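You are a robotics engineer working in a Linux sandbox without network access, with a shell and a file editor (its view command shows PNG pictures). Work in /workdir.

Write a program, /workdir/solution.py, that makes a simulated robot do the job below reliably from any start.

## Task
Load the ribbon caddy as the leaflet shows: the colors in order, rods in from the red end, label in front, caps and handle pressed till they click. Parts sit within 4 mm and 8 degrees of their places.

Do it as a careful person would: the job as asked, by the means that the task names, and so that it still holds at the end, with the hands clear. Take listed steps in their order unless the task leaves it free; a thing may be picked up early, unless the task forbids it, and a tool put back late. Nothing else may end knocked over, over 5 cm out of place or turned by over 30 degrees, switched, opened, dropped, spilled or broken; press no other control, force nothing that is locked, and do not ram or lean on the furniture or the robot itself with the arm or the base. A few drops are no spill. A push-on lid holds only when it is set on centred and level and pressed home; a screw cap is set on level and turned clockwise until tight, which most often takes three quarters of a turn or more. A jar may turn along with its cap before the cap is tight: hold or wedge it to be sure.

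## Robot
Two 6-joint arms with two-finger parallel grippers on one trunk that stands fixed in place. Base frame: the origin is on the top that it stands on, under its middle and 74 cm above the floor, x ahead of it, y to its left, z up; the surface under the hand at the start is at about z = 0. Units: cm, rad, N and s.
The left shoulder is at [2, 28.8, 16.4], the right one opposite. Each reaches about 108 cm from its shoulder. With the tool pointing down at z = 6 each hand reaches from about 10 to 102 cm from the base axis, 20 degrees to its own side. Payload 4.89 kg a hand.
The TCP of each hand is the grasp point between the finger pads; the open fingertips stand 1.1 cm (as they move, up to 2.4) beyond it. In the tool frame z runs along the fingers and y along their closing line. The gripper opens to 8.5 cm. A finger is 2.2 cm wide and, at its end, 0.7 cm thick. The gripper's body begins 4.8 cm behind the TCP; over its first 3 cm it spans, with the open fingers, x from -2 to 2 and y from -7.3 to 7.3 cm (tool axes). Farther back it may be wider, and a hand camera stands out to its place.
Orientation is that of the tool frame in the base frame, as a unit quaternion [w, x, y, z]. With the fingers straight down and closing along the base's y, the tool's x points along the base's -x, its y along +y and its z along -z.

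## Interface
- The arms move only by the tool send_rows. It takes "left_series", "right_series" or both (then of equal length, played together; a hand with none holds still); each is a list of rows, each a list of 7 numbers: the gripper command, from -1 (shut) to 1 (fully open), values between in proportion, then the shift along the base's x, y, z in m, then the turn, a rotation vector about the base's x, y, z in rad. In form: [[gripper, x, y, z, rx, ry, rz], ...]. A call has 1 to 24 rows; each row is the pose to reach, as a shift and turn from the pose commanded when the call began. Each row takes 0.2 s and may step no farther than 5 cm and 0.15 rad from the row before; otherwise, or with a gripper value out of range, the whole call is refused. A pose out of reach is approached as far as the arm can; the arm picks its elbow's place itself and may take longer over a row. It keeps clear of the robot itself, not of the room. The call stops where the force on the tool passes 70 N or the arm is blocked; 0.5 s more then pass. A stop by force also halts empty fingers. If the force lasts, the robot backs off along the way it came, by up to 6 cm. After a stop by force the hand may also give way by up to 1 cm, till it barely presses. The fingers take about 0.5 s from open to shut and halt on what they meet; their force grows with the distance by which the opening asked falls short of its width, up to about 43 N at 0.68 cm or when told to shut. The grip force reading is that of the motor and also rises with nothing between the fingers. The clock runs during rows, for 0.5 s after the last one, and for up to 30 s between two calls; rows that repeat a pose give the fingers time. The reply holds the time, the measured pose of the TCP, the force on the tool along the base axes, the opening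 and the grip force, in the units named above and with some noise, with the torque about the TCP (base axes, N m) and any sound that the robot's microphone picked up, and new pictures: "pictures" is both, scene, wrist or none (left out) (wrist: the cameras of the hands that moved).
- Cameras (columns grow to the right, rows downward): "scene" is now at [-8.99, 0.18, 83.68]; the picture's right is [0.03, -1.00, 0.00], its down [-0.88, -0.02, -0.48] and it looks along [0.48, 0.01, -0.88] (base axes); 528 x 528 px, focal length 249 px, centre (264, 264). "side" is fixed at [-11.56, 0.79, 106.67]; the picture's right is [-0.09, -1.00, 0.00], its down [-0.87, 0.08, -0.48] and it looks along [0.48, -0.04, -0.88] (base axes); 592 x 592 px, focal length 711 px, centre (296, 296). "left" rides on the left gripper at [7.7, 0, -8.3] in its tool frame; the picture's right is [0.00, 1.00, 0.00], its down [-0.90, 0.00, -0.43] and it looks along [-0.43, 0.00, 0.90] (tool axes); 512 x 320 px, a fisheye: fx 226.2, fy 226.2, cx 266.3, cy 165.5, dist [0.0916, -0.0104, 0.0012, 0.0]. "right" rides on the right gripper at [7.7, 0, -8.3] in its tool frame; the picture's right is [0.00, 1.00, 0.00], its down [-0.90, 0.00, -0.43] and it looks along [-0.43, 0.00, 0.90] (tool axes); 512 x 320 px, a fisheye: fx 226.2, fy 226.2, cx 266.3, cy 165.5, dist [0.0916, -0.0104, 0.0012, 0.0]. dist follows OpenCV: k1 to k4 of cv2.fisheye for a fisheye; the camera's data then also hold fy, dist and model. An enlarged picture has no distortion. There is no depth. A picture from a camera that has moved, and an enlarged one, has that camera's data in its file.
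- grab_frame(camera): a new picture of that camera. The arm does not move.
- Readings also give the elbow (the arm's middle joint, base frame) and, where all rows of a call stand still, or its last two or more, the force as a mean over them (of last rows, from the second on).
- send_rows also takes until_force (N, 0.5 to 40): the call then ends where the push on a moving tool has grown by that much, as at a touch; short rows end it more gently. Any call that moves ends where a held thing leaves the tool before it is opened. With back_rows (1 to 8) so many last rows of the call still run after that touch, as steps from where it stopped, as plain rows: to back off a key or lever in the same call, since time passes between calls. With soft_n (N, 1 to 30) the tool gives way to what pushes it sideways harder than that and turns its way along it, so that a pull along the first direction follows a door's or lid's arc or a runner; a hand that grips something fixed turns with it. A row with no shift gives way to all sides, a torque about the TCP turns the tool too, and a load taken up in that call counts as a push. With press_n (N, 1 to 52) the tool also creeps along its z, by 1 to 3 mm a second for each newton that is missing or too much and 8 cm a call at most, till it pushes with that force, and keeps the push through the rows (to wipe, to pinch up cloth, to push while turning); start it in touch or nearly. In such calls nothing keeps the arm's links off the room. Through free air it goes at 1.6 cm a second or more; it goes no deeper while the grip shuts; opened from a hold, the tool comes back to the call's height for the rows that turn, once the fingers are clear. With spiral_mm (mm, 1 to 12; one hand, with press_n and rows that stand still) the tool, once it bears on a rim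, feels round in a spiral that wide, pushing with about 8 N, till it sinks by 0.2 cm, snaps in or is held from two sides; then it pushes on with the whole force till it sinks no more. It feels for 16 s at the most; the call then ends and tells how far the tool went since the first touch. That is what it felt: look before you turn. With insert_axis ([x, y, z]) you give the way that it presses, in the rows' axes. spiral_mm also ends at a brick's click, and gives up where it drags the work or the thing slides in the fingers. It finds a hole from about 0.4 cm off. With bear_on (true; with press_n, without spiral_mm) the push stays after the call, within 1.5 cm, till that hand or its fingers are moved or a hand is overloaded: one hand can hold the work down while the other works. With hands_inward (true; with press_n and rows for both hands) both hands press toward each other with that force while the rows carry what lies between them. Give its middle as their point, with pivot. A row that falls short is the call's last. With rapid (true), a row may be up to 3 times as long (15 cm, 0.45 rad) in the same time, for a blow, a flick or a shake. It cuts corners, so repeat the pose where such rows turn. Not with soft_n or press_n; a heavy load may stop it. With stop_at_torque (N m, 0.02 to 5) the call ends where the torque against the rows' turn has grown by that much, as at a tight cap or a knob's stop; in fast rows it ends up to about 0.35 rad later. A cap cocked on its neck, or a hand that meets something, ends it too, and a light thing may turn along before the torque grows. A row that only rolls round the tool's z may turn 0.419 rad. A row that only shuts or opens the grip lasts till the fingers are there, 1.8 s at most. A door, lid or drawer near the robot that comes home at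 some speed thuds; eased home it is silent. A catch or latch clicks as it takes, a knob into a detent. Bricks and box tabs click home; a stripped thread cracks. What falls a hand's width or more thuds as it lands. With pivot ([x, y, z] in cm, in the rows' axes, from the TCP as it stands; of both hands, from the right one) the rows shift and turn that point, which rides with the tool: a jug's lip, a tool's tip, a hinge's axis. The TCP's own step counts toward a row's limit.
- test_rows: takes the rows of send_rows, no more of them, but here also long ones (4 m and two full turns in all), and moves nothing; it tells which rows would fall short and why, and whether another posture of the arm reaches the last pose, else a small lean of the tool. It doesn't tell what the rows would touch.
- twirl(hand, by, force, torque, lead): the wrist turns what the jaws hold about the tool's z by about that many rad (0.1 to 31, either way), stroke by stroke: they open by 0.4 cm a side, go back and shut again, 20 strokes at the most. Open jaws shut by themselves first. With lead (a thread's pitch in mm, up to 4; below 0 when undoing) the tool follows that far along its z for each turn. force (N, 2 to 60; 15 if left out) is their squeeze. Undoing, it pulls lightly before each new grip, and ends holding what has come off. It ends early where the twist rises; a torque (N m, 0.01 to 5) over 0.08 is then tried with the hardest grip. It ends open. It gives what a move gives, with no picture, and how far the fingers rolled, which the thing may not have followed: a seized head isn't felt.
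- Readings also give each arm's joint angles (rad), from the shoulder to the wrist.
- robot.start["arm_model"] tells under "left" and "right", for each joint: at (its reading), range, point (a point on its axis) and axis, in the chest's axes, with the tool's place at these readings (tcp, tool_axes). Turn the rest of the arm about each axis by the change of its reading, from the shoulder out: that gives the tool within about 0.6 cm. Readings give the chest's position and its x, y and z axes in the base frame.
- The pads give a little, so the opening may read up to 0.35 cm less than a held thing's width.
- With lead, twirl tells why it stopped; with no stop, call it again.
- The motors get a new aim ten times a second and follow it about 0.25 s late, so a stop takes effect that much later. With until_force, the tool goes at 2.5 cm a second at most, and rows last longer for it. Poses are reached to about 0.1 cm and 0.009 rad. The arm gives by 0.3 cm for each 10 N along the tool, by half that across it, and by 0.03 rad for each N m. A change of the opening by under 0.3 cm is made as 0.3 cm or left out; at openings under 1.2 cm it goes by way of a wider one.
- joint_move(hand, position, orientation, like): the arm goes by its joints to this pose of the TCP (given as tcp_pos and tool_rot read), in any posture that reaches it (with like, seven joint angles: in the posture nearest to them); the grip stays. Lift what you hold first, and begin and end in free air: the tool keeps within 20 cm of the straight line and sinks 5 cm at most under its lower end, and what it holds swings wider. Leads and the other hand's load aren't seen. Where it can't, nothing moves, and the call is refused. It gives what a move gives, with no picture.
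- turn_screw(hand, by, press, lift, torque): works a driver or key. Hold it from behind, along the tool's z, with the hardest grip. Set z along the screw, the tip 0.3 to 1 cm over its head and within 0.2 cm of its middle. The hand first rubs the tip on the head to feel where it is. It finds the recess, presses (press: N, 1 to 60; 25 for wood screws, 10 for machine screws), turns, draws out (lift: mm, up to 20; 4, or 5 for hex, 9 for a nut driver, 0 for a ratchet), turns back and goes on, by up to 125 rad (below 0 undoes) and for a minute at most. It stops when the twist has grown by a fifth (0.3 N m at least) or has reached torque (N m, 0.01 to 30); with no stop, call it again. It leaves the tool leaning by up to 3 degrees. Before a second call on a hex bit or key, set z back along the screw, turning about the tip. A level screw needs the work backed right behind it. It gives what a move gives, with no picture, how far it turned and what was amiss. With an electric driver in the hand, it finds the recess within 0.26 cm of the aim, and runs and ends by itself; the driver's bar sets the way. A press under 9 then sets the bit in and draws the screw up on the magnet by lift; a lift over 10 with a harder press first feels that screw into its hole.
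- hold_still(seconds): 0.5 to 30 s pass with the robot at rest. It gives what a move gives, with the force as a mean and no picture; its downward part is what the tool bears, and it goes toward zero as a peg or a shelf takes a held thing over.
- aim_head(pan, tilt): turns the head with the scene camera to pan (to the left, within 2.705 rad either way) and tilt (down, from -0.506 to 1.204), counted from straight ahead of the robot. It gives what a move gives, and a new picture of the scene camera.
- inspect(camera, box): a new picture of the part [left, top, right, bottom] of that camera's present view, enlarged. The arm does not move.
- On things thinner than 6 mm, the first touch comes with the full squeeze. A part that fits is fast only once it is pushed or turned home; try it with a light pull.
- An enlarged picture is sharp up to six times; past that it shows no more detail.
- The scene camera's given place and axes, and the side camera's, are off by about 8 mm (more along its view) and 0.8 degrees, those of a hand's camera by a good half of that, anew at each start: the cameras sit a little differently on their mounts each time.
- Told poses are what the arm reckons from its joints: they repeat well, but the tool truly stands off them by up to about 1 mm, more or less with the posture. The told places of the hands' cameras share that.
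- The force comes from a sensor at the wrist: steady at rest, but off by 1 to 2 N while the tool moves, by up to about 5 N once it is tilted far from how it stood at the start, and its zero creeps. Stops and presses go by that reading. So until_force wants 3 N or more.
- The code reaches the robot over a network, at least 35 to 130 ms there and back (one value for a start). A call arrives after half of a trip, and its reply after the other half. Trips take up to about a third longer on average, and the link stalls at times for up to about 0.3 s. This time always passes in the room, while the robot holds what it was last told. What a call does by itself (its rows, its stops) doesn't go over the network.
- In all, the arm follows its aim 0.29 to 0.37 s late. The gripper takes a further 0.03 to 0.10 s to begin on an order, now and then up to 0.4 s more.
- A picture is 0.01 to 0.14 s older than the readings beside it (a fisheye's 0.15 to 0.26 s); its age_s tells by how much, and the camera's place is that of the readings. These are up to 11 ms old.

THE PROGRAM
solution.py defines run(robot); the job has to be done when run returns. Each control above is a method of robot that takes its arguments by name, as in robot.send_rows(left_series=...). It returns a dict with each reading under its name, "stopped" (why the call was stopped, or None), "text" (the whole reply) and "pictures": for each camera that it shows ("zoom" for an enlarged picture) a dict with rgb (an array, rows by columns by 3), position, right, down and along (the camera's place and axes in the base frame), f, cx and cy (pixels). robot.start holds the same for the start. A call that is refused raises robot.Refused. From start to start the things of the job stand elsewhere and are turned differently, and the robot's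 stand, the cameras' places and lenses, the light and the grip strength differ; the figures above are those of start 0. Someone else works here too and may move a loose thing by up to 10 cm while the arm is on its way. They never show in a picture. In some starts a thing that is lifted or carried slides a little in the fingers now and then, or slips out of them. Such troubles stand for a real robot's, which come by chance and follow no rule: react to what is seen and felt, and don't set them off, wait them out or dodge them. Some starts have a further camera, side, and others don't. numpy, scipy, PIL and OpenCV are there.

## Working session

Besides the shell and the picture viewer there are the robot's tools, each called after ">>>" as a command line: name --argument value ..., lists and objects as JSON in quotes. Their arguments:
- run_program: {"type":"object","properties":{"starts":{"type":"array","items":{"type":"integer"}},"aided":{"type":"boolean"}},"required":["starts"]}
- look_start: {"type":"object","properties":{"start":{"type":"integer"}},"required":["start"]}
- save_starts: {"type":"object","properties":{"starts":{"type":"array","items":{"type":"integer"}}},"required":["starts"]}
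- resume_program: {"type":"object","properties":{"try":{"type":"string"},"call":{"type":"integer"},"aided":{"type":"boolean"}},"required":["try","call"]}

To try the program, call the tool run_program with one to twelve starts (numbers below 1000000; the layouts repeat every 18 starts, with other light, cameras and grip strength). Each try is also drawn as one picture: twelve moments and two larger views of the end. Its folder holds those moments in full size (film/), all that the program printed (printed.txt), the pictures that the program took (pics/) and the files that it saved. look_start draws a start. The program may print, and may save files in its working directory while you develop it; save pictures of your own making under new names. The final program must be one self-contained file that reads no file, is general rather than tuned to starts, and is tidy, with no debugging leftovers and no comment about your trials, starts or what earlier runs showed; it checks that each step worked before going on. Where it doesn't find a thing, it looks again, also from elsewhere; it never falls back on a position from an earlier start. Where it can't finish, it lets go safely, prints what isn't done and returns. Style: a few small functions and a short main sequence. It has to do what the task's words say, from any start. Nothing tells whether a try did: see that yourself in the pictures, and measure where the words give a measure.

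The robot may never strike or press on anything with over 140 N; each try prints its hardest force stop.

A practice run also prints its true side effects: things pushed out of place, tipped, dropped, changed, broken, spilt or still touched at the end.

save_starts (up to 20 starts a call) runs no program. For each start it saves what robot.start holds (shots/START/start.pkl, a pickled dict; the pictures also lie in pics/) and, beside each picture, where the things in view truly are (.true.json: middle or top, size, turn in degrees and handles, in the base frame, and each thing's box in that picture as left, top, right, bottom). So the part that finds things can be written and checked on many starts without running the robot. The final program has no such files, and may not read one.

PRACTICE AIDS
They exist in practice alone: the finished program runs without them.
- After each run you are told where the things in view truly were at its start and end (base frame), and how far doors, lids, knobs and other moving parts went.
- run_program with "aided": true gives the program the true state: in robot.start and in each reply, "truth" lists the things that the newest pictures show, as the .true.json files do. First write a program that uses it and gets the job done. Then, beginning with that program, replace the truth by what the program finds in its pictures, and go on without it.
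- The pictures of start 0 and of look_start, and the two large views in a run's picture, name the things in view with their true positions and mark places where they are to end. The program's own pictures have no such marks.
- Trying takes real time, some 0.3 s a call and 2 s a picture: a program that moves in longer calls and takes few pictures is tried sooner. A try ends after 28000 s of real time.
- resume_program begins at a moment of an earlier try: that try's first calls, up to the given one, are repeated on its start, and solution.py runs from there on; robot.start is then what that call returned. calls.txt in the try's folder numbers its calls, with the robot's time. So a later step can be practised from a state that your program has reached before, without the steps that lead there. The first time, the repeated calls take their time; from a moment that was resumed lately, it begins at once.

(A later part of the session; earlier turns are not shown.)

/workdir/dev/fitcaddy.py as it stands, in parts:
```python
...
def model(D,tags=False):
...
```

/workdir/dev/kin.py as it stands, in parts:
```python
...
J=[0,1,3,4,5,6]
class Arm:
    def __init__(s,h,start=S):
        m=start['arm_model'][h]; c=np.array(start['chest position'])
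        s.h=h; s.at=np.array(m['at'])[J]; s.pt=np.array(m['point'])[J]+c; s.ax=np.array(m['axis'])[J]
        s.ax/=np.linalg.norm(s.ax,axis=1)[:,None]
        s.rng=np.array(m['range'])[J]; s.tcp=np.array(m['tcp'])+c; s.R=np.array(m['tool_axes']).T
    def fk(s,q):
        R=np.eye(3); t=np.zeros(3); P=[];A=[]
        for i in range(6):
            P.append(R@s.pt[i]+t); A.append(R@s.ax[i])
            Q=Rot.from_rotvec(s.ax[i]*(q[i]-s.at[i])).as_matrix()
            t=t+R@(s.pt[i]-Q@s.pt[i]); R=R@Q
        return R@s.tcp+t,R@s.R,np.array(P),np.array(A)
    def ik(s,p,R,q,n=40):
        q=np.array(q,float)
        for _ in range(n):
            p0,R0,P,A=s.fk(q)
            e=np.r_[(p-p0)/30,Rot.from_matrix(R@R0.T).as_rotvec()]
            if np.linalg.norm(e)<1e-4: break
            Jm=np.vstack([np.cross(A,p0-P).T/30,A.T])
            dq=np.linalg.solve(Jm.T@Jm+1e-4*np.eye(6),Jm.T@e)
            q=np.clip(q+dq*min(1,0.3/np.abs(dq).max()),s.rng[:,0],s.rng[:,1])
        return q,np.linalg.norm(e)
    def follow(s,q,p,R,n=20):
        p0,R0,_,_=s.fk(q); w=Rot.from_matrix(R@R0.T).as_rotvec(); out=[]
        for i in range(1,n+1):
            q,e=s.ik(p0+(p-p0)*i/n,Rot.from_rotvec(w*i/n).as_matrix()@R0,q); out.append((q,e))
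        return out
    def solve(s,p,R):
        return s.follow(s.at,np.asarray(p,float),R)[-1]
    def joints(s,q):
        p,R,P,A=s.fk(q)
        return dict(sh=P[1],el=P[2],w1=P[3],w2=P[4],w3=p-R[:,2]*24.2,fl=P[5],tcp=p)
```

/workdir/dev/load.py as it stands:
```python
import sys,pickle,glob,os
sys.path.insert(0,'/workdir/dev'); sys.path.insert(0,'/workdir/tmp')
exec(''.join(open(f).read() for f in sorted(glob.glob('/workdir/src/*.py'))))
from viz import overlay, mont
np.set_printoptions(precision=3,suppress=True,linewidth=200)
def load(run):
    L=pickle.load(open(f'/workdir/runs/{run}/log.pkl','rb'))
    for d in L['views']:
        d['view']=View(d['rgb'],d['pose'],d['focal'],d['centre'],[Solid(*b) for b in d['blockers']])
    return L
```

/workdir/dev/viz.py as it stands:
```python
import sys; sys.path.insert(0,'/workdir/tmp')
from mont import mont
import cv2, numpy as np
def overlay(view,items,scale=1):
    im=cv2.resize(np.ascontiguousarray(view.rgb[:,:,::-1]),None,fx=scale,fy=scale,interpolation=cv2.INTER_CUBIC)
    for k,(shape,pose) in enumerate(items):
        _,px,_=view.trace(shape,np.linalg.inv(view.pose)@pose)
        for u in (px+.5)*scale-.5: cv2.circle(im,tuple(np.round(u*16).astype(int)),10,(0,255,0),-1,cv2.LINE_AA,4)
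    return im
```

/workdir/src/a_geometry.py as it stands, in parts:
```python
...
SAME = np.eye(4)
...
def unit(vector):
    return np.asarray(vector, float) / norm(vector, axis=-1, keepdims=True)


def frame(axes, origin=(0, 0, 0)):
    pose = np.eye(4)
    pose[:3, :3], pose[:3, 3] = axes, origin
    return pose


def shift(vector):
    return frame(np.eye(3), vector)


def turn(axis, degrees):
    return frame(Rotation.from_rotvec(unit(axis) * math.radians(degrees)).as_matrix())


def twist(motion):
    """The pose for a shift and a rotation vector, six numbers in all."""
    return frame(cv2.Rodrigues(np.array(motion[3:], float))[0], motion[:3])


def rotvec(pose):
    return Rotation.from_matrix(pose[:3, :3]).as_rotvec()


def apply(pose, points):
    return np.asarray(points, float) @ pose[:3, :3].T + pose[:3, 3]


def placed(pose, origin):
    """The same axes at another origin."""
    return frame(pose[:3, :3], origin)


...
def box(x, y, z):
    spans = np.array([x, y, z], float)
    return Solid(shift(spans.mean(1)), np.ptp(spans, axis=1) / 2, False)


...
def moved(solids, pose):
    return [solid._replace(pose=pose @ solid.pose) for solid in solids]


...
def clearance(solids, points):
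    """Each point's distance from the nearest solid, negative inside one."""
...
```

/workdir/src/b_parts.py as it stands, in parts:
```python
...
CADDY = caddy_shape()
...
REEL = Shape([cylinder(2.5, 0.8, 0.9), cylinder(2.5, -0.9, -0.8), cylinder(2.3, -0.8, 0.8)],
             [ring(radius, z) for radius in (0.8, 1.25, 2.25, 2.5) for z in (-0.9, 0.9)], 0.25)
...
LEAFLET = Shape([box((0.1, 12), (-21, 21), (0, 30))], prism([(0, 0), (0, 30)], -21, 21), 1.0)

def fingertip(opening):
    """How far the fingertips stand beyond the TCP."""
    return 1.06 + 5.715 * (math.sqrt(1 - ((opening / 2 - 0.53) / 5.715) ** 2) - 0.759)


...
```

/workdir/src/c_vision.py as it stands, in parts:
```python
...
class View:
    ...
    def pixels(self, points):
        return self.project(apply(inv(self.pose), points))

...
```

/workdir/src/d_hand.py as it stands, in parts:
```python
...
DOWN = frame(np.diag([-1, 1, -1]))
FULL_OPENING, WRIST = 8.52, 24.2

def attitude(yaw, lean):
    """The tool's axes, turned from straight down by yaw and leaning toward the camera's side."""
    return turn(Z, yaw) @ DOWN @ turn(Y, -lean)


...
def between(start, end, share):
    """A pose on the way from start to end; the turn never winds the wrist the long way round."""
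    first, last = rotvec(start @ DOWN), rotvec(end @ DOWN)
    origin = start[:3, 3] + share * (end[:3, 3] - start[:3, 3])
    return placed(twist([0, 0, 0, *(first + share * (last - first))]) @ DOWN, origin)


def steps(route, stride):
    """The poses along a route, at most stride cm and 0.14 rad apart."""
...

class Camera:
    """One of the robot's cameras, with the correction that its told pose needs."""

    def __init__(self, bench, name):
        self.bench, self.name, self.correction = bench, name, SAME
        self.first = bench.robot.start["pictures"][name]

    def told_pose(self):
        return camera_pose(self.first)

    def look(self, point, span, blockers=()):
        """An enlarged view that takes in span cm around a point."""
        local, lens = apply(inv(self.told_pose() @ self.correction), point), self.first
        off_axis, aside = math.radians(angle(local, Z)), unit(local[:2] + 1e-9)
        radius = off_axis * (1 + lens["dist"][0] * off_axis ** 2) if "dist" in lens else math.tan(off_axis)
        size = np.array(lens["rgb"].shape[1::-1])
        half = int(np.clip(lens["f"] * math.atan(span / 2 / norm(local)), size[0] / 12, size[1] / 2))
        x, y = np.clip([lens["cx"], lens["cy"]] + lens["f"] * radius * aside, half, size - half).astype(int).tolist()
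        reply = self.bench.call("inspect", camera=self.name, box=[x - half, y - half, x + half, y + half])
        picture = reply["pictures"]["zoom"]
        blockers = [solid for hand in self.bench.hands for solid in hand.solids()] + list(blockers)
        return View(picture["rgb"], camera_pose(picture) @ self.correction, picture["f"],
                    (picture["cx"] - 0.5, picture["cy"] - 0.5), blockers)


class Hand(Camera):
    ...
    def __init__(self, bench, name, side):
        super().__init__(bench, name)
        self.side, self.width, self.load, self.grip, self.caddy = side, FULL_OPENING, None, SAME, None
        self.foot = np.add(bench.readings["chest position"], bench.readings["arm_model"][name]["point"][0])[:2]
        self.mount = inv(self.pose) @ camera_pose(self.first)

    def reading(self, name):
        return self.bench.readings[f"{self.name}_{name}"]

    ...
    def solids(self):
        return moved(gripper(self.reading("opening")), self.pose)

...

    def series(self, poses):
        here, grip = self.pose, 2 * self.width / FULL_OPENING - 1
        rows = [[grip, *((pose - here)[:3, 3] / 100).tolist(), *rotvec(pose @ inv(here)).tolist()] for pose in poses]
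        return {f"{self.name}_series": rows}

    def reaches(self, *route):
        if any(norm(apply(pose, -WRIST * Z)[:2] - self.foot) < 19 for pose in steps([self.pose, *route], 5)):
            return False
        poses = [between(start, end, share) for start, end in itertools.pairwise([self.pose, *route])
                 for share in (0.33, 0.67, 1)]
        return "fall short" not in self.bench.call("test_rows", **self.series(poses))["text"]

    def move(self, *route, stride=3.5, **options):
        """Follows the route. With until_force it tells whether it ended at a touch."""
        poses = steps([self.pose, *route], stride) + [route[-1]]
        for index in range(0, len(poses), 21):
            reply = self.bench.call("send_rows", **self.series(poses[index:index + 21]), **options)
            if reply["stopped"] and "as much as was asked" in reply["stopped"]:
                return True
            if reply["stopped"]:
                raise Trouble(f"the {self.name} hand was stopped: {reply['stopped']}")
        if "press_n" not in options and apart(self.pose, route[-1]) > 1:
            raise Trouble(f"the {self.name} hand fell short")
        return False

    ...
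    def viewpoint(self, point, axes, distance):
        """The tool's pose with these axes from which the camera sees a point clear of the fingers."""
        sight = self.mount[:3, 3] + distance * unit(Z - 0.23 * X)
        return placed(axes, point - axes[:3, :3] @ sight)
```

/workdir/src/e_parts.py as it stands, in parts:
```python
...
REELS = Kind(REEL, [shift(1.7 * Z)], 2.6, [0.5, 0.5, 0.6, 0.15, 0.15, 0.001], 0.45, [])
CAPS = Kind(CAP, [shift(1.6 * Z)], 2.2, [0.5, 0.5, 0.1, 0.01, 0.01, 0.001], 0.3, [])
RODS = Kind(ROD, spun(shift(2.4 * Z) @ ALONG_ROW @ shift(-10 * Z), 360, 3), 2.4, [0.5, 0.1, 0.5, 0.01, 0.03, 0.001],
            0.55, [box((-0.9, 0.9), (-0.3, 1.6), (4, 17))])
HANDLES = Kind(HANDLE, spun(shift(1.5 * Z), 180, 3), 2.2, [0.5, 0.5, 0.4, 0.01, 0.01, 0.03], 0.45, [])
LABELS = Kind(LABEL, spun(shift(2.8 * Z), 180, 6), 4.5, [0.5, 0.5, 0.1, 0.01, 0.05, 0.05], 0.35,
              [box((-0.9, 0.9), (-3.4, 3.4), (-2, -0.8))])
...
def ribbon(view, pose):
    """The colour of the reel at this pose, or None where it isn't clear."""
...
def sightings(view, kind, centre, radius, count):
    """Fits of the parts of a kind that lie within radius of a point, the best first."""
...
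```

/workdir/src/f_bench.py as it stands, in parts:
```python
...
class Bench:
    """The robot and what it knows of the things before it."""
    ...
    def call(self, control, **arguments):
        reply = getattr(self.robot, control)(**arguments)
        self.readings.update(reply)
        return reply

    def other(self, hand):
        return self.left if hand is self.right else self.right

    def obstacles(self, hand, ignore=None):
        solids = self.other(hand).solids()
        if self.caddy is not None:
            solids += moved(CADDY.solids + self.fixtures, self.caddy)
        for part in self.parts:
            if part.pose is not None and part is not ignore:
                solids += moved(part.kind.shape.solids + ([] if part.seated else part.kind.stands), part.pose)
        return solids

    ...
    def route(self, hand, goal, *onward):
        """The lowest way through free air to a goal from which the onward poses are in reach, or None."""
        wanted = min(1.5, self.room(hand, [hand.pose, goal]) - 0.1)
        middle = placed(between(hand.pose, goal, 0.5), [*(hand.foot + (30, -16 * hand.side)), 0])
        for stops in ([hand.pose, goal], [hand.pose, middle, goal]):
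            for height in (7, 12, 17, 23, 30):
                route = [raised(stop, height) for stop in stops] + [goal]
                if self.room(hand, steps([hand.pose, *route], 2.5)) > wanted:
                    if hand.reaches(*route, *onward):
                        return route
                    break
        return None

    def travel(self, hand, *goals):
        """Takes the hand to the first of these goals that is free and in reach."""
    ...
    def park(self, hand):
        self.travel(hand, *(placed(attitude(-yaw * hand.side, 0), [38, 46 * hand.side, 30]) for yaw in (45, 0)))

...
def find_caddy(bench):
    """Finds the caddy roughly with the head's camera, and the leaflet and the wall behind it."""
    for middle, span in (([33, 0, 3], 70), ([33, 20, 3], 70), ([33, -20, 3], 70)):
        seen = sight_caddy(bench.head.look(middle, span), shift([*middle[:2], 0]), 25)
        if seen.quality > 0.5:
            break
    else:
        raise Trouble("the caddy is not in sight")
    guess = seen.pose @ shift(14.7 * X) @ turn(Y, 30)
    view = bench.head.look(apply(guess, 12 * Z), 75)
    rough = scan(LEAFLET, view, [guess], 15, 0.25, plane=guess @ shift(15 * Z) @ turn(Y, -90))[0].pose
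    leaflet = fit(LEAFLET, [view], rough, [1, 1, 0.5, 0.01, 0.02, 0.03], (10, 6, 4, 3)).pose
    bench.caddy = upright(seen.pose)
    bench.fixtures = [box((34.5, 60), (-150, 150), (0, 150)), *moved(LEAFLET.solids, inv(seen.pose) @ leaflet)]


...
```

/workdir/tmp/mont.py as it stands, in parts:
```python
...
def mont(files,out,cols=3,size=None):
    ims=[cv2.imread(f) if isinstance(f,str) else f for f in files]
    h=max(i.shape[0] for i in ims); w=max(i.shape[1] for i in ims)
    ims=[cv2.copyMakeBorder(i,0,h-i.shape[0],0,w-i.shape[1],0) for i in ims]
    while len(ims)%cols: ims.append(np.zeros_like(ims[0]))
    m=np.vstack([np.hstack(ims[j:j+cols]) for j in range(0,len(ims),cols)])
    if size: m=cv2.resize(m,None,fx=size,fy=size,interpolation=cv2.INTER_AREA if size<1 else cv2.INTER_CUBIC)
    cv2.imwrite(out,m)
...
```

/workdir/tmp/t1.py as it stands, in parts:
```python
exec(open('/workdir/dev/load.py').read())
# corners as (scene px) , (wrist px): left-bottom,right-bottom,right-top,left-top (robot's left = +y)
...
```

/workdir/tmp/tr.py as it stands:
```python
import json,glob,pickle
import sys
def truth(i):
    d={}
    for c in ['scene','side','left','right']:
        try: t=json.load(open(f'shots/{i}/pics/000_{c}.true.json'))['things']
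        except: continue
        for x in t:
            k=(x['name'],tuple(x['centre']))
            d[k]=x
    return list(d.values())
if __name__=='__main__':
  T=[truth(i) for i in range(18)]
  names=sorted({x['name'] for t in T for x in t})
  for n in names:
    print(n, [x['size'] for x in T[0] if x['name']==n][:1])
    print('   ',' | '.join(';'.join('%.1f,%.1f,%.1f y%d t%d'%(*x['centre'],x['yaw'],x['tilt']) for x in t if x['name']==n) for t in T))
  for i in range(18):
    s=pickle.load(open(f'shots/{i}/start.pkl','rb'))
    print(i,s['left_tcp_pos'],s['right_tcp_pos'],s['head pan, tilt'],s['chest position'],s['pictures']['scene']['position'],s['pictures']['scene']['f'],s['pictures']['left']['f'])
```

View /workdir/tmp/m.png

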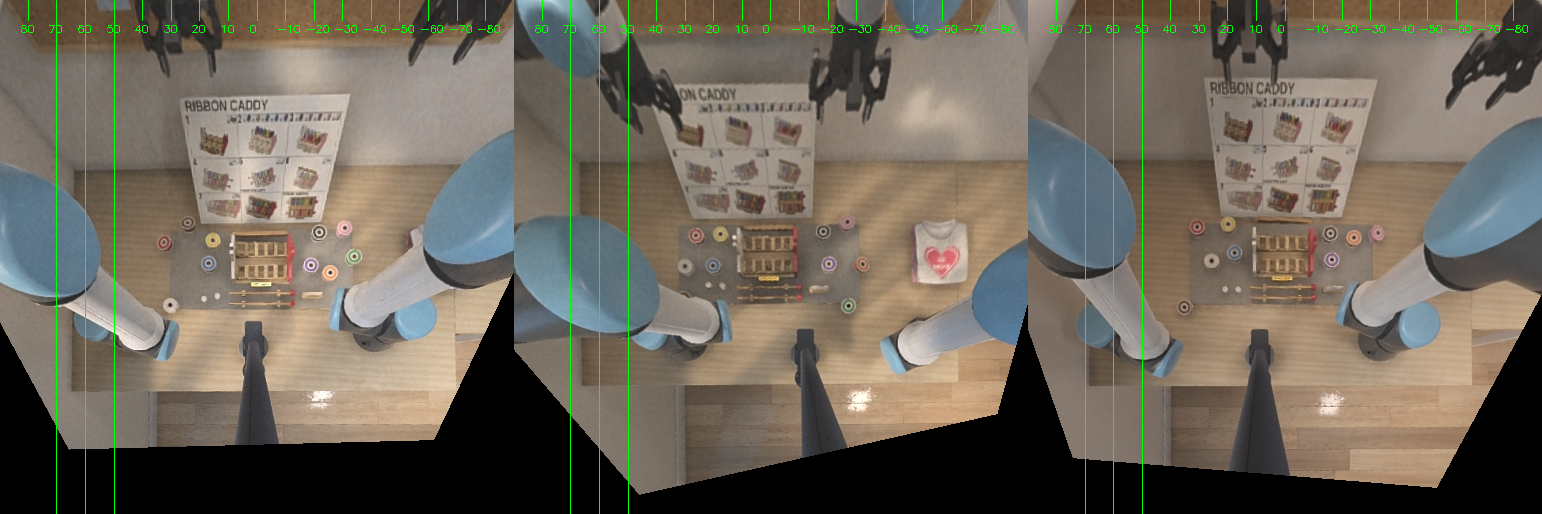

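```bash
cd /workdir && python3 - <<'EOF'
p='src/d_hand.py'; s=open(p).read()
s=s.replace('''class Camera:
''','''class Arm:
    """An arm's chain of joints."""

    def __init__(self, model, chest):
        self.at, self.limits = np.array(model["at"]), np.transpose(model["range"])
        self.points, self.axes = apply(chest, model["point"]), np.array(model["axis"]) @ chest[:3, :3].T
        self.tool = chest @ frame(np.transpose(model["tool_axes"]), model["tcp"])

    def stance(self, angles):
        """The tool's pose and the joints' points and axes at these angles."""
        pose, points, axes = SAME, [], []
        for point, axis, change in zip(self.points, self.axes, angles - self.at):
            points.append(apply(pose, point))
            axes.append(pose[:3, :3] @ axis)
            pose = pose @ twist([*point, *(axis * change)]) @ shift(-point)
        return pose @ self.tool, np.array(points), np.array(axes)

    def sweep(self, angles, poses):
        """Where the elbow and the wrist pass as the tool follows these poses; None if it can't."""
        passed = []
        for pose in poses:
            for _ in range(6):
                tool, points, axes = self.stance(angles)
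                miss = np.r_[(pose - tool)[:3, 3] / 30, rotvec(pose @ inv(tool))]
                if norm(miss) < 0.01:
                    break
                rates = np.hstack([np.cross(axes, tool[:3, 3] - points) / 30, axes]).T
                angles = np.clip(angles + np.linalg.lstsq(rates, miss, rcond=0.02)[0], *(0.98 * self.limits))
            else:
                return None
            passed += [*points[3:6], points[3] + axes[3] * (axes[3] @ (points[1] - points[3]))]
        return np.array(passed)


class Camera:
''')
s=s.replace('''        self.foot = np.add(bench.readings["chest position"], bench.readings["arm_model"][name]["point"][0])[:2]
''','''        chest = frame(np.transpose(bench.readings["chest axes"]), bench.readings["chest position"])
        self.arm = Arm(bench.readings["arm_model"][name], chest)
''')
i=s.index("    def series(self"); j=s.index("    def move(self")
s=s[:i]+'''    def series(self, poses):
        here, turned, rows = self.pose, np.zeros(3), []
        for pose in poses:
            short = rotvec(pose @ inv(here))
            turned = short if norm(short - turned) < np.pi else short - 2 * np.pi * unit(short)
            rows.append([2 * self.width / FULL_OPENING - 1, *((pose - here)[:3, 3] / 100).tolist(), *turned.tolist()])
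        return {f"{self.name}_series": rows}

    def reaches(self, route, solids):
        """Whether the arm can follow a route and keep its joints off these solids and the robot."""
        joints = self.arm.sweep(np.array(self.reading("joint angles")), steps([self.pose, *route], 4))
        if joints is None or clearance(solids, joints).min() < JOINT_RADIUS:
            return False
        poses = [between(start, end, share) for start, end in itertools.pairwise([self.pose, *route])
                 for share in (0.33, 0.67, 1)]
        return "fall short" not in self.bench.call("test_rows", **self.series(poses))["text"]

'''+s[j:]
s=s.replace("FULL_OPENING, WRIST = 8.52, 24.2","FULL_OPENING, JOINT_RADIUS = 8.52, 8.5")
open(p,'w').write(s)
p='src/f_bench.py'; s=open(p).read()
s=s.replace("[*(hand.foot + (30, -16 * hand.side)), 0]","[36, 24 * hand.side, 0]")
s=s.replace("hand.reaches(*route, *onward)","hand.reaches([*route, *onward], self.obstacles(hand))")
s=s.replace('''    bench.fixtures = [box((34.5, 60), (-150, 150), (0, 150)), *moved(LEAFLET.solids, inv(seen.pose) @ leaflet)]''','''    bench.fixtures = WALLS + moved(LEAFLET.solids, inv(seen.pose) @ leaflet)''')
open(p,'w').write(s)
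p='src/b_parts.py'; s=open(p).read()
s=s.replace('''

def fingertip''','''WALLS = [box((35, 60), (-150, 150), (0, 150)), box((-100, 60), (65.5, 90), (0, 150))]


def fingertip''',1).replace("1.0)\n\nWALLS","1.0)\nWALLS")
open(p,'w').write(s)
EOF
sed -n 40,56p src/b_parts.py
cat > dev/fake.py <<'EOF'
# kinematic stand-in for planner tests
class Fake:
    def __init__(s,k):
        s.start=pickle.load(open(f'/workdir/shots/{k}/start.pkl','rb')); s.r={a:b for a,b in s.start.items()}; s.r['stopped']=None
        ch=frame(np.transpose(s.r['chest axes']),s.r['chest position']); s.arms={h:Arm(s.r['arm_model'][h],ch) for h in('left','right')}; s.n=0
    def test_rows(s,**k): s.n+=1; return {'text':'every row is in reach'}
    def send_rows(s,**k):
        for h in ('left','right'):
            if h+'_series' not in k: continue
            A=s.arms[h]; q=np.array(s.r[h+'_joint angles']); P=frame(Rotation.from_quat(np.roll(s.r[h+'_tool_rot'],-1)).as_matrix(),s.r[h+'_tcp_pos'])
            for row in k[h+'_series']:
                pose=placed(twist([0,0,0,*row[4:]])@P,P[:3,3]+100*np.array(row[1:4]))
                for _ in range(4):
                    tool,pt,ax=A.stance(q); miss=np.r_[(pose-tool)[:3,3]/30,rotvec(pose@inv(tool))]
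                    q=np.clip(q+np.linalg.lstsq(np.hstack([np.cross(ax,tool[:3,3]-pt)/30,ax]).T,miss,rcond=1e-3)[0],*A.limits)
            s.r[h+'_joint angles']=list(q); s.r[h+'_tcp_pos']=list(pose[:3,3]); s.r[h+'_tool_rot']=list(np.roll(Rotation.from_matrix(pose[:3,:3]).as_quat(),1)); s.r[h+'_opening']=(row[0]+1)*4.26
            s.r[h+'_elbow']=pt[3]
        return dict(s.r)
from tr import truth
def fake_bench(k):
    b=Bench(Fake(k)); T=truth(k)
    rod=max((t for t in T if 'headed' in t['name']),key=lambda t:t['centre'][0])['centre']
    b.caddy=shift([rod[0]+10.8,rod[1]+.25,0]); b.fixtures=WALLS+moved(LEAFLET.solids,shift([14.5,0,.5])@turn(Y,30))
    for h in b.hands: h.caddy=b.caddy
    return b,T
EOF
cat > tmp/t2.py <<'EOF'
exec(open('/workdir/dev/load.py').read()); exec(open('/workdir/dev/fake.py').read())
import time
for k in range(18):
    b,T=fake_bench(k); t0=time.time(); out=[]
    for h in b.hands: b.park(h)
    for h in b.hands:
        for yaw, lean, aside in ((0, -10, 10), (0, -10, -10), (0, 20, 0), (90, 25, 0), (-90, 0, 0)):
            try: b.travel(h, h.viewpoint(apply(b.caddy, 4 * Z) + aside * h.side * Y, attitude(-yaw * h.side, lean), 30))
            except Trouble: out.append((h.name,'cal',yaw,lean,aside))
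        for x,y in ([(-12,0),(10,0)] if h.side<0 else [])+[(9,18),(9,36),(-11,36),(-11,18)]:
            pt=apply(b.caddy,[x,y*h.side,2])
            poses = [h.viewpoint(pt, attitude(-yaw * h.side, lean), 32) for lean in (0, 20) for yaw in (0, 45, -45, 90, -90, -135)]
            try:
                g=b.travel(h,*poses); i=[p is g for p in poses].index(True)
                if i: out.append((h.name,x,y,i))
            except Trouble: out.append((h.name,x,y,'NONE'))
        try: b.park(h)
        except Trouble: out.append((h.name,'park'))
    print(k,b.caddy[:2,3],'%.1f'%(time.time()-t0),out)
EOF
python3 tmp/t2.py
```

```text
HANDLE = handle_shape()
LABEL = Shape([box((-0.1, 0.1), (-2.8, 2.8), (-1.7, 1.7))], box_edges((-0.1, 0.1), (-2.8, 2.8), (-1.7, 1.7)), 0.15)
REEL = Shape([cylinder(2.5, 0.8, 0.9), cylinder(2.5, -0.9, -0.8), cylinder(2.3, -0.8, 0.8)],
             [ring(radius, z) for radius in (0.8, 1.25, 2.25, 2.5) for z in (-0.9, 0.9)], 0.25)
ROD = Shape([cylinder(1.0, -0.5, HEAD_HALF), cylinder(0.4, HEAD_HALF, ROD_TIP - 0.3)],
            [ring(0.72, -HEAD_HALF), ring(1.0, -0.5), ring(1.0, HEAD_HALF), ring(0.25, ROD_TIP)], 0.15)
CAP = Shape([cylinder(1.0, -0.8, 0.55)], [ring(1.0, -0.8), ring(0.97, 0.62)], 0.1)
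LEAFLET = Shape([box((0.1, 12), (-21, 21), (0, 30))], prism([(0, 0), (0, 30)], -21, 21), 1.0)
WALLS = [box((35, 60), (-150, 150), (0, 150)), box((-100, 60), (65.5, 90), (0, 150))]


def fingertip(opening):
    """How far the fingertips stand beyond the TCP."""
    return 1.06 + 5.715 * (math.sqrt(1 - ((opening / 2 - 0.53) / 5.715) ** 2) - 0.759)


def gripper(opening):
0 [29.4  -2.65] 4.1 [('left', -11, 18, 9), ('right', -11, 18, 'NONE')]
1 [34.4   2.35] 1.7 []
2 [34.4   2.35] 1.7 []
3 [34.4   2.35] 1.7 []
4 [29.4   2.35] 3.1 [('left', -11, 18, 'NONE')]
5 [34.4   2.35] 1.7 []
6 [34.4  12.35] 1.7 []
7 [34.4   2.35] 1.7 []
8 [34.4   2.35] 1.7 []
9 [34.4   2.35] 1.7 []
10 [34.4   2.35] 1.7 []
11 [34.4   2.35] 1.7 []
12 [34.4   2.35] 1.7 []Traceback (most recent call last):
  File "/workdir/tmp/t2.py", line 5, in <module>
    for h in b.hands: b.park(h)
                      ~~~~~~^^^
  File "<string>", line 691, in park
  File "<string>", line 688, in travel
Trouble: the left hand finds no free way
```

```bash
cd /workdir && cat > tmp/t3.py <<'EOF'
exec(open('/workdir/dev/load.py').read()); exec(open('/workdir/dev/fake.py').read())
b,T=fake_bench(0)
for h in b.hands:
  b.park(h)
  for x,y in [(9,36),(-11,36),(-11,18)]:
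    pt=apply(b.caddy,[x,y*h.side,2])
    poses = [h.viewpoint(pt, attitude(-yaw * h.side, lean), 32) for lean in (0, 20) for yaw in (0, 45, -45, 90, -90, -135)]
    try:
        g=b.travel(h,*poses); i=[p is g for p in poses].index(True); print(h.name,x,y,i,h.pose[:3,3],np.array(h.reading('joint angles')),h.reading('elbow'))
    except Trouble: print('none')
  b.park(h)
EOF
python3 tmp/t3.py; python3 - <<'EOF'
import pickle
s=pickle.load(open('/workdir/shots/0/start.pkl','rb')); print(s['arm_model']['right'])
EOF
```

```text
left 9 36 0 [38.947 33.355 24.906] [-0.147 -0.421  0.     2.147  1.726  1.571 -0.147] [-11.116  38.757  55.174]
left -11 36 0 [18.947 33.355 24.906] [-0.446 -1.129  0.     2.32   1.19   1.571 -0.446] [-28.386  24.792  34.55 ]
left -11 18 9 [18.405 22.67  23.712] [-0.21  -1.091  0.     2.372  1.205  1.23  -1.794] [-30.743  33.46   36.022]
right 9 36 0 [ 38.917 -38.629  24.776] [-0.316 -0.452  0.     2.167  1.715  1.571 -0.315] [-11.406 -35.578  54.624]
right -11 36 0 [ 18.917 -38.629  24.776] [-1.308 -1.349  0.     2.285  0.936  1.572 -1.308] [-4.079 -1.785 25.741]
none
{'at': [-0.18117, -0.0014, 0.0, 1.5619, 1.5612, 1.57272, -0.18291], 'range': [[-2.96706, 2.96706], [-1.65806, 1.95477], [0.0, 0.0], [0.03491, 2.86234], [-1.15192, 4.76475], [-2.96706, 2.96706], [-3.05433, 3.05433]], 'point': [[6.0, -42.0, 0.0], [8.49, -28.43, 0.0], [8.49, -28.43, 0.0], [6.07, -41.3, 42.5], [44.62, -48.37, 42.91], [46.91, -35.87, 42.91], [56.75, -37.7, 32.92]], 'axis': [[0.0, 0.0, 1.0], [0.1802, 0.9836, 0.0], [0.0, 0.0, 0.0], [0.1802, 0.9836, 0.0], [-0.1802, -0.9836, 0.0], [-0.9836, 0.1802, -0.0008], [0.0004, -0.002, -1.0]], 'slides': [False, False, False, False, False, False, False], 'tcp': [56.76, -37.72, 18.71], 'tool_axes': [[-1.0, -0.0016, -0.0004], [-0.0016, 1.0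, -0.002], [0.0004, -0.002, -1.0]]}
```

```bash
cd /workdir && python3 - <<'EOF'
p='src/d_hand.py'; s=open(p).read()
s=s.replace('''        for pose in poses:
            for _ in range(6):
                tool''','''        for pose in poses:
            if norm((apply(pose, -WRIST * Z) - self.points[0])[:2]) < 20:
                return None
            for _ in range(6):
                tool''')
s=s.replace("FULL_OPENING, JOINT_RADIUS = 8.52, 8.5","FULL_OPENING, WRIST, JOINT_RADIUS = 8.52, 24.2, 8.5")
open(p,'w').write(s)
p='src/f_bench.py'; s=open(p).read()
s=s.replace("solids = self.other(hand).solids()\n        if self.caddy is not None:\n            solids += moved(CADDY.solids + self.fixtures, self.caddy)\n","solids = [MAST, *self.other(hand).solids(), *moved(CADDY.solids + self.fixtures, self.caddy)]\n")
s=s.replace('''        self.travel(hand, *(placed(attitude(-yaw * hand.side, 0), [38, 46 * hand.side, 30]) for yaw in (45, 0)))''','''        self.travel(hand, *(self.caddy @ placed(DOWN, [x, y * hand.side, 24]) for x, y in ((8, 35), (12, 30))))''')
s=s.replace("for lean in (0, 20) for yaw in (0, 45, -45, 90, -90, -135)]","for yaw in (0, 45, -45, 90, -90) for lean in (0, -20, 20)]")
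open(p,'w').write(s)
p='src/b_parts.py'; s=open(p).read()
s=s.replace("(65.5, 90), (0, 150))]\n","(65.5, 90), (0, 150))]\nMAST = box((-12, 6), (-4, 4), (0, 100))\n")
open(p,'w').write(s)
EOF
sed -i 's/for lean in (0, 20) for yaw in (0, 45, -45, 90, -90, -135)/for yaw in (0, 45, -45, 90, -90) for lean in (0, -20, 20)/; s/for k in range(18)/for k in (0,1,4,6,13)/' tmp/t2.py tmp/t3.py; python3 tmp/t2.py; python3 tmp/t3.py
cat > tmp/t4.py <<'EOF'
exec(open('/workdir/dev/load.py').read())
import time
K={'reel':(REELS,5),'cap':(CAPS,5),'headed':(RODS,3),'handle':(HANDLES,2),'label':(LABELS,3)}
for r in sys.argv[1:]:
    L=load(r); print(r)
    for d in L['views']:
        if d['tag']!='tile': continue
        v=d['view']; print(' tile',d['point']-L['caddy'][:3,3])
        for n,(k,c) in K.items():
            t0=time.time(); S=sightings(v,k._replace(least=0.2),d['point'],12,c); out=[]
            tt=[t for t in L['truth'] if n in t['name']]; got=[]
            for s in S:
                p=apply(s.pose,10.4*Z) if n=='headed' else s.pose[:3,3]
                t=min(tt,key=lambda t:norm(p-t['centre'])); e=norm(p-t['centre'])
                if e<1.5: got.append(id(t))
                out.append('%s%.2f'%('' if e<1.5 else 'X',s.quality)+('(%.2f)'%e if e<1.5 else '')+((ribbon(v,s.pose) or '-')[:3] if n=='reel' else ''))
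            miss=[t['name'] for t in tt if np.abs(np.array(t['centre'])-d['point'])[:2].max()<11 and id(t) not in got]
            if out or miss: print('   ',n,'%.1fs'%(time.time()-t0),' '.join(out),'MISS' if miss else '',miss or '')
EOF
python3 tmp/t4.py 008_start18 008_start24
```

```text
0 [29.4  -2.65] 2.2 [('left', 'cal', 0, 20, 0), ('left', -11, 36, 1), ('left', -11, 18, 1), ('right', 'cal', 0, 20, 0), ('right', -11, 36, 1)]
1 [34.4   2.35] 1.9 [('left', -11, 36, 1), ('right', -11, 36, 1)]
4 [29.4   2.35] 2.2 [('left', 'cal', 0, 20, 0), ('left', -11, 36, 1), ('right', 'cal', 0, 20, 0), ('right', -12, 0, 1), ('right', -11, 36, 1)]
6 [34.4  12.35] 1.9 [('left', -11, 36, 1)]
13 [34.4  -7.65] 2.0 [('left', -11, 18, 1), ('right', -11, 36, 1)]
left 9 36 0 [38.947 33.355 24.906] [-0.147 -0.421  0.     2.147  1.726  1.571 -0.147] [-11.116  38.757  55.174]
left -11 36 1 [26.749 33.355 23.337] [-0.168 -0.523  0.     2.19   1.322  1.628 -0.158] [-14.848  37.75   53.202]
left -11 18 1 [26.749 15.355 23.337] [ 0.396 -0.255  0.     2.038  1.459  1.439  0.374] [-4.184 45.491 57.518]
right 9 36 0 [ 38.917 -38.629  24.776] [-0.316 -0.452  0.     2.167  1.715  1.571 -0.315] [-11.406 -35.578  54.624]
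right -11 36 1 [ 26.676 -38.629  23.225] [-0.363 -0.563  0.     2.214  1.323  1.692 -0.342] [-14.934 -33.31   52.336]
right -11 18 0 [ 18.917 -20.629  24.776] [ 0.461 -0.724  0.     2.276  1.552  1.571  0.461] [-19.495 -53.886  48.239]
008_start18
 tile [ 9.033 18.061  2.074]
    reel 0.2s 0.81(0.60)blu 0.77(0.77)bro 0.76(0.87)yel X0.24- X0.21-  
    cap 0.1s X0.45 X0.42 X0.36  
    headed 1.5s X0.49 X0.46 X0.42  
    handle 0.6s X0.40 X0.39  
    label 0.3s X0.42 X0.20  
 tile [ 8.954 36.06   2.085]
    reel 0.1s 0.74(0.77)bro 0.74(1.02)red X0.27-  
    cap 0.1s X0.42 X0.33 X0.21  
    headed 1.5s X0.36 X0.33 X0.28  
    handle 0.6s X0.26 X0.25  
    label 0.3s X0.37 X0.36 X0.35  
 tile [-10.966  17.972   2.009]
    reel 0.2s 0.72(0.74)blu X0.30- X0.29-  
    cap 0.1s 0.59(0.10) 0.58(0.13) X0.44 X0.28  
    headed 1.5s X0.53 X0.51 X0.25  
    handle 0.6s X0.54 X0.53  
    label 0.3s X0.47 X0.44 X0.42  
 tile [-12.      0.008   2.003]
    reel 0.2s X0.38- X0.33- X0.30- X0.28- X0.26-  
    cap 0.1s X0.46 X0.39  
    headed 1.5s 0.80(0.07) 0.69(0.15) 0.67(1.32)  
    handle 0.6s X0.76 X0.64  
    label 0.3s X0.74 X0.73 X0.55  
 tile [10.    -0.006  1.998]
    reel 0.2s X0.38- X0.37- X0.37- X0.28- X0.27-  
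    headed 1.6s X0.53 X0.50 X0.47  
    handle 0.6s X0.66 0.66(0.78)  
    label 0.3s X0.65 X0.61 X0.51  
 tile [  8.989 -18.005   2.001]
    reel 0.2s 0.86(0.10)pur 0.84(0.14)pin 0.78(0.57)bla X0.39- X0.39whi  
    cap 0.1s X0.45 X0.40 X0.33  
    headed 1.5s X0.55 X0.47 X0.45  
    handle 0.6s X0.48 X0.45  
    label 0.3s X0.78 X0.68 X0.59  
 tile [  8.977 -36.005   2.005]
    reel 0.1s 0.85(0.18)pin 0.85(0.12)gre  
    cap 0.1s X0.50 X0.33 X0.21  
 tile [-11.023 -35.992   2.009]
    reel 0.1s 0.37(0.33)gre 0.29(0.35)ora  
    cap 0.2s X0.35 X0.34 X0.29 X0.24 X0.22  
    headed 1.5s X0.43 X0.39 X0.28  
    handle 0.6s X0.20 X0.20  
    label 0.3s X0.39 X0.29 X0.28  
 tile [-11.011 -17.992   2.006]
    reel 0.2s 0.75(0.33)ora 0.74(0.33)pur 0.31(1.39)- X0.30- 0.28(1.37)-  
    cap 0.1s X0.51 X0.47 X0.47 X0.46  
    headed 1.5s X0.44 X0.32 X0.28  
    handle 0.6s X0.48 X0.48  
    label 0.3s 0.78(0.38) X0.62 X0.45  
008_start24
 tile [ 8.926 17.995  1.944]
    reel 0.2s 0.78(0.32)yel 0.77(0.33)blu 0.74(0.66)red 0.30(0.31)whi 0.27(1.35)-  
    cap 0.1s X0.39 X0.39 X0.25 X0.24  
    headed 1.5s X0.46 X0.38 X0.37  
    handle 0.6s X0.41 X0.40  
    label 0.3s X0.47 X0.45  
 tile [ 8.878 35.995  1.933]
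    reel 0.2s 0.76(0.25)red 0.51(1.13)whi 0.26(1.40)- X0.21-  
    cap 0.2s X0.38 X0.37 X0.28 X0.22 X0.20  
    headed 1.5s X0.38 X0.34 X0.26  
    handle 0.6s X0.51  
    label 0.3s X0.45 X0.35 X0.29  
 tile [-11.121  35.941   1.925]
    reel 0.2s 0.78(0.59)bro 0.53(0.52)whi X0.28- 0.26(1.17)- 0.21(1.42)-  
    cap 0.2s X0.44 X0.38 X0.29 X0.23  
    headed 1.6s X0.40 X0.34 X0.31  
    handle 0.7s X0.36 X0.32  
    label 0.4s X0.58 X0.53 X0.46  
 tile [-12.001   0.017   1.995]
    reel 0.2s X0.38- X0.37- X0.32- X0.31- X0.30-  
    cap 0.1s X0.50 X0.43  
    headed 1.6s 0.78(0.12) 0.73(0.16) X0.65  
    handle 0.6s X0.74 X0.51  
    label 0.3s X0.74 X0.65 X0.41  
 tile [ 9.999 -0.014  2.004]
    reel 0.2s X0.34- X0.34- X0.30- X0.26- X0.25-  
    headed 1.6s X0.57 X0.43 X0.42  
    handle 0.6s 0.65(0.97) X0.61  
    label 0.3s X0.67 X0.43  
 tile [  8.974 -18.013   2.002]
    reel 0.2s 0.81(0.26)pin 0.78(0.15)pur 0.74(0.42)bla X0.34- X0.29-  
    cap 0.1s X0.47 X0.38 X0.26  
    headed 1.5s X0.42 X0.38 X0.33  
    handle 0.6s X0.33 X0.30  
    label 0.3s X0.51 X0.42  
 tile [  8.948 -36.013   2.001]
    reel 0.1s 0.74(0.11)pin 0.70(0.40)ora  
    cap 0.1s X0.47 X0.37 X0.32  
    headed 1.5s X0.25 X0.22  
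 tile [-11.052 -35.985   1.993]
    reel 0.1s 0.78(0.09)gre 0.76(0.13)ora 0.31(1.40)-  
    cap 0.1s X0.47 X0.32 X0.24  
    headed 1.5s X0.31 X0.27 X0.26  
    label 0.3s X0.83 X0.75  
 tile [-11.026 -17.985   1.994]
    reel 0.2s 0.80(0.05)gre 0.67(0.64)pur X0.33- 0.27(1.33)-  
    cap 0.2s X0.46 X0.40 X0.37 X0.33 X0.30  
    headed 1.5s X0.54 X0.27 X0.25  
    handle 0.6s X0.38 X0.30  
    label 0.3s 0.69(0.17) X0.50  
```

```bash
cd /workdir && cat > tmp/t5.py <<'EOF'
exec(open('/workdir/dev/load.py').read())
L=load('008_start18'); ims=[]
T=[d for d in L['views'] if d['tag']=='tile']
for d in T:
    v=d['view']; S=sightings(v,REELS,d['point'],12,5)
    for s in S:
        t=min(L['truth'],key=lambda t:norm(s.pose[:3,3]-t['centre'])); print(d['cam'],t['name'],s.pose[:3,3]-t['centre'],v.pixels(s.pose[:3,3])-v.pixels(np.array(t['centre'])))
    ims.append(overlay(v,[(REEL,s.pose) for s in S]))
mont(ims,'tmp/m.png',3)
EOF
python3 tmp/t5.py
```

```text
left blue satin reel [ 0.147  0.024 -0.584] [0.409 3.493]
left brown satin reel [ 0.129  0.091 -0.755] [-0.887 -1.956]
left yellow satin reel [ 0.239  0.008 -0.834] [0.73  1.268]
left brown satin reel [ 0.152  0.033 -0.758] [ 3.544 -1.695]
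left red satin reel [ 0.226  0.145 -0.987] [3.298 0.783]
left blue satin reel [ 0.205  0.094 -0.704] [ 1.18  -2.086]
right purple satin reel [-0.081  0.036  0.036] [ 0.648 -1.712]
right pink satin reel [ 0.005 -0.066 -0.12 ] [-0.411 -0.416]
right black satin reel [ 0.227 -0.057 -0.52 ] [-0.278  1.324]
right pink satin reel [ 0.022  0.095 -0.157] [ 0.862 -0.342]
right green satin reel [-0.063  0.09  -0.057] [ 1.413 -1.124]
right orange satin reel [ 0.111 -0.048 -0.306] [ 0.063 -0.313]
right purple satin reel [ 0.139  0.031 -0.302] [ 0.28  -0.241]
```

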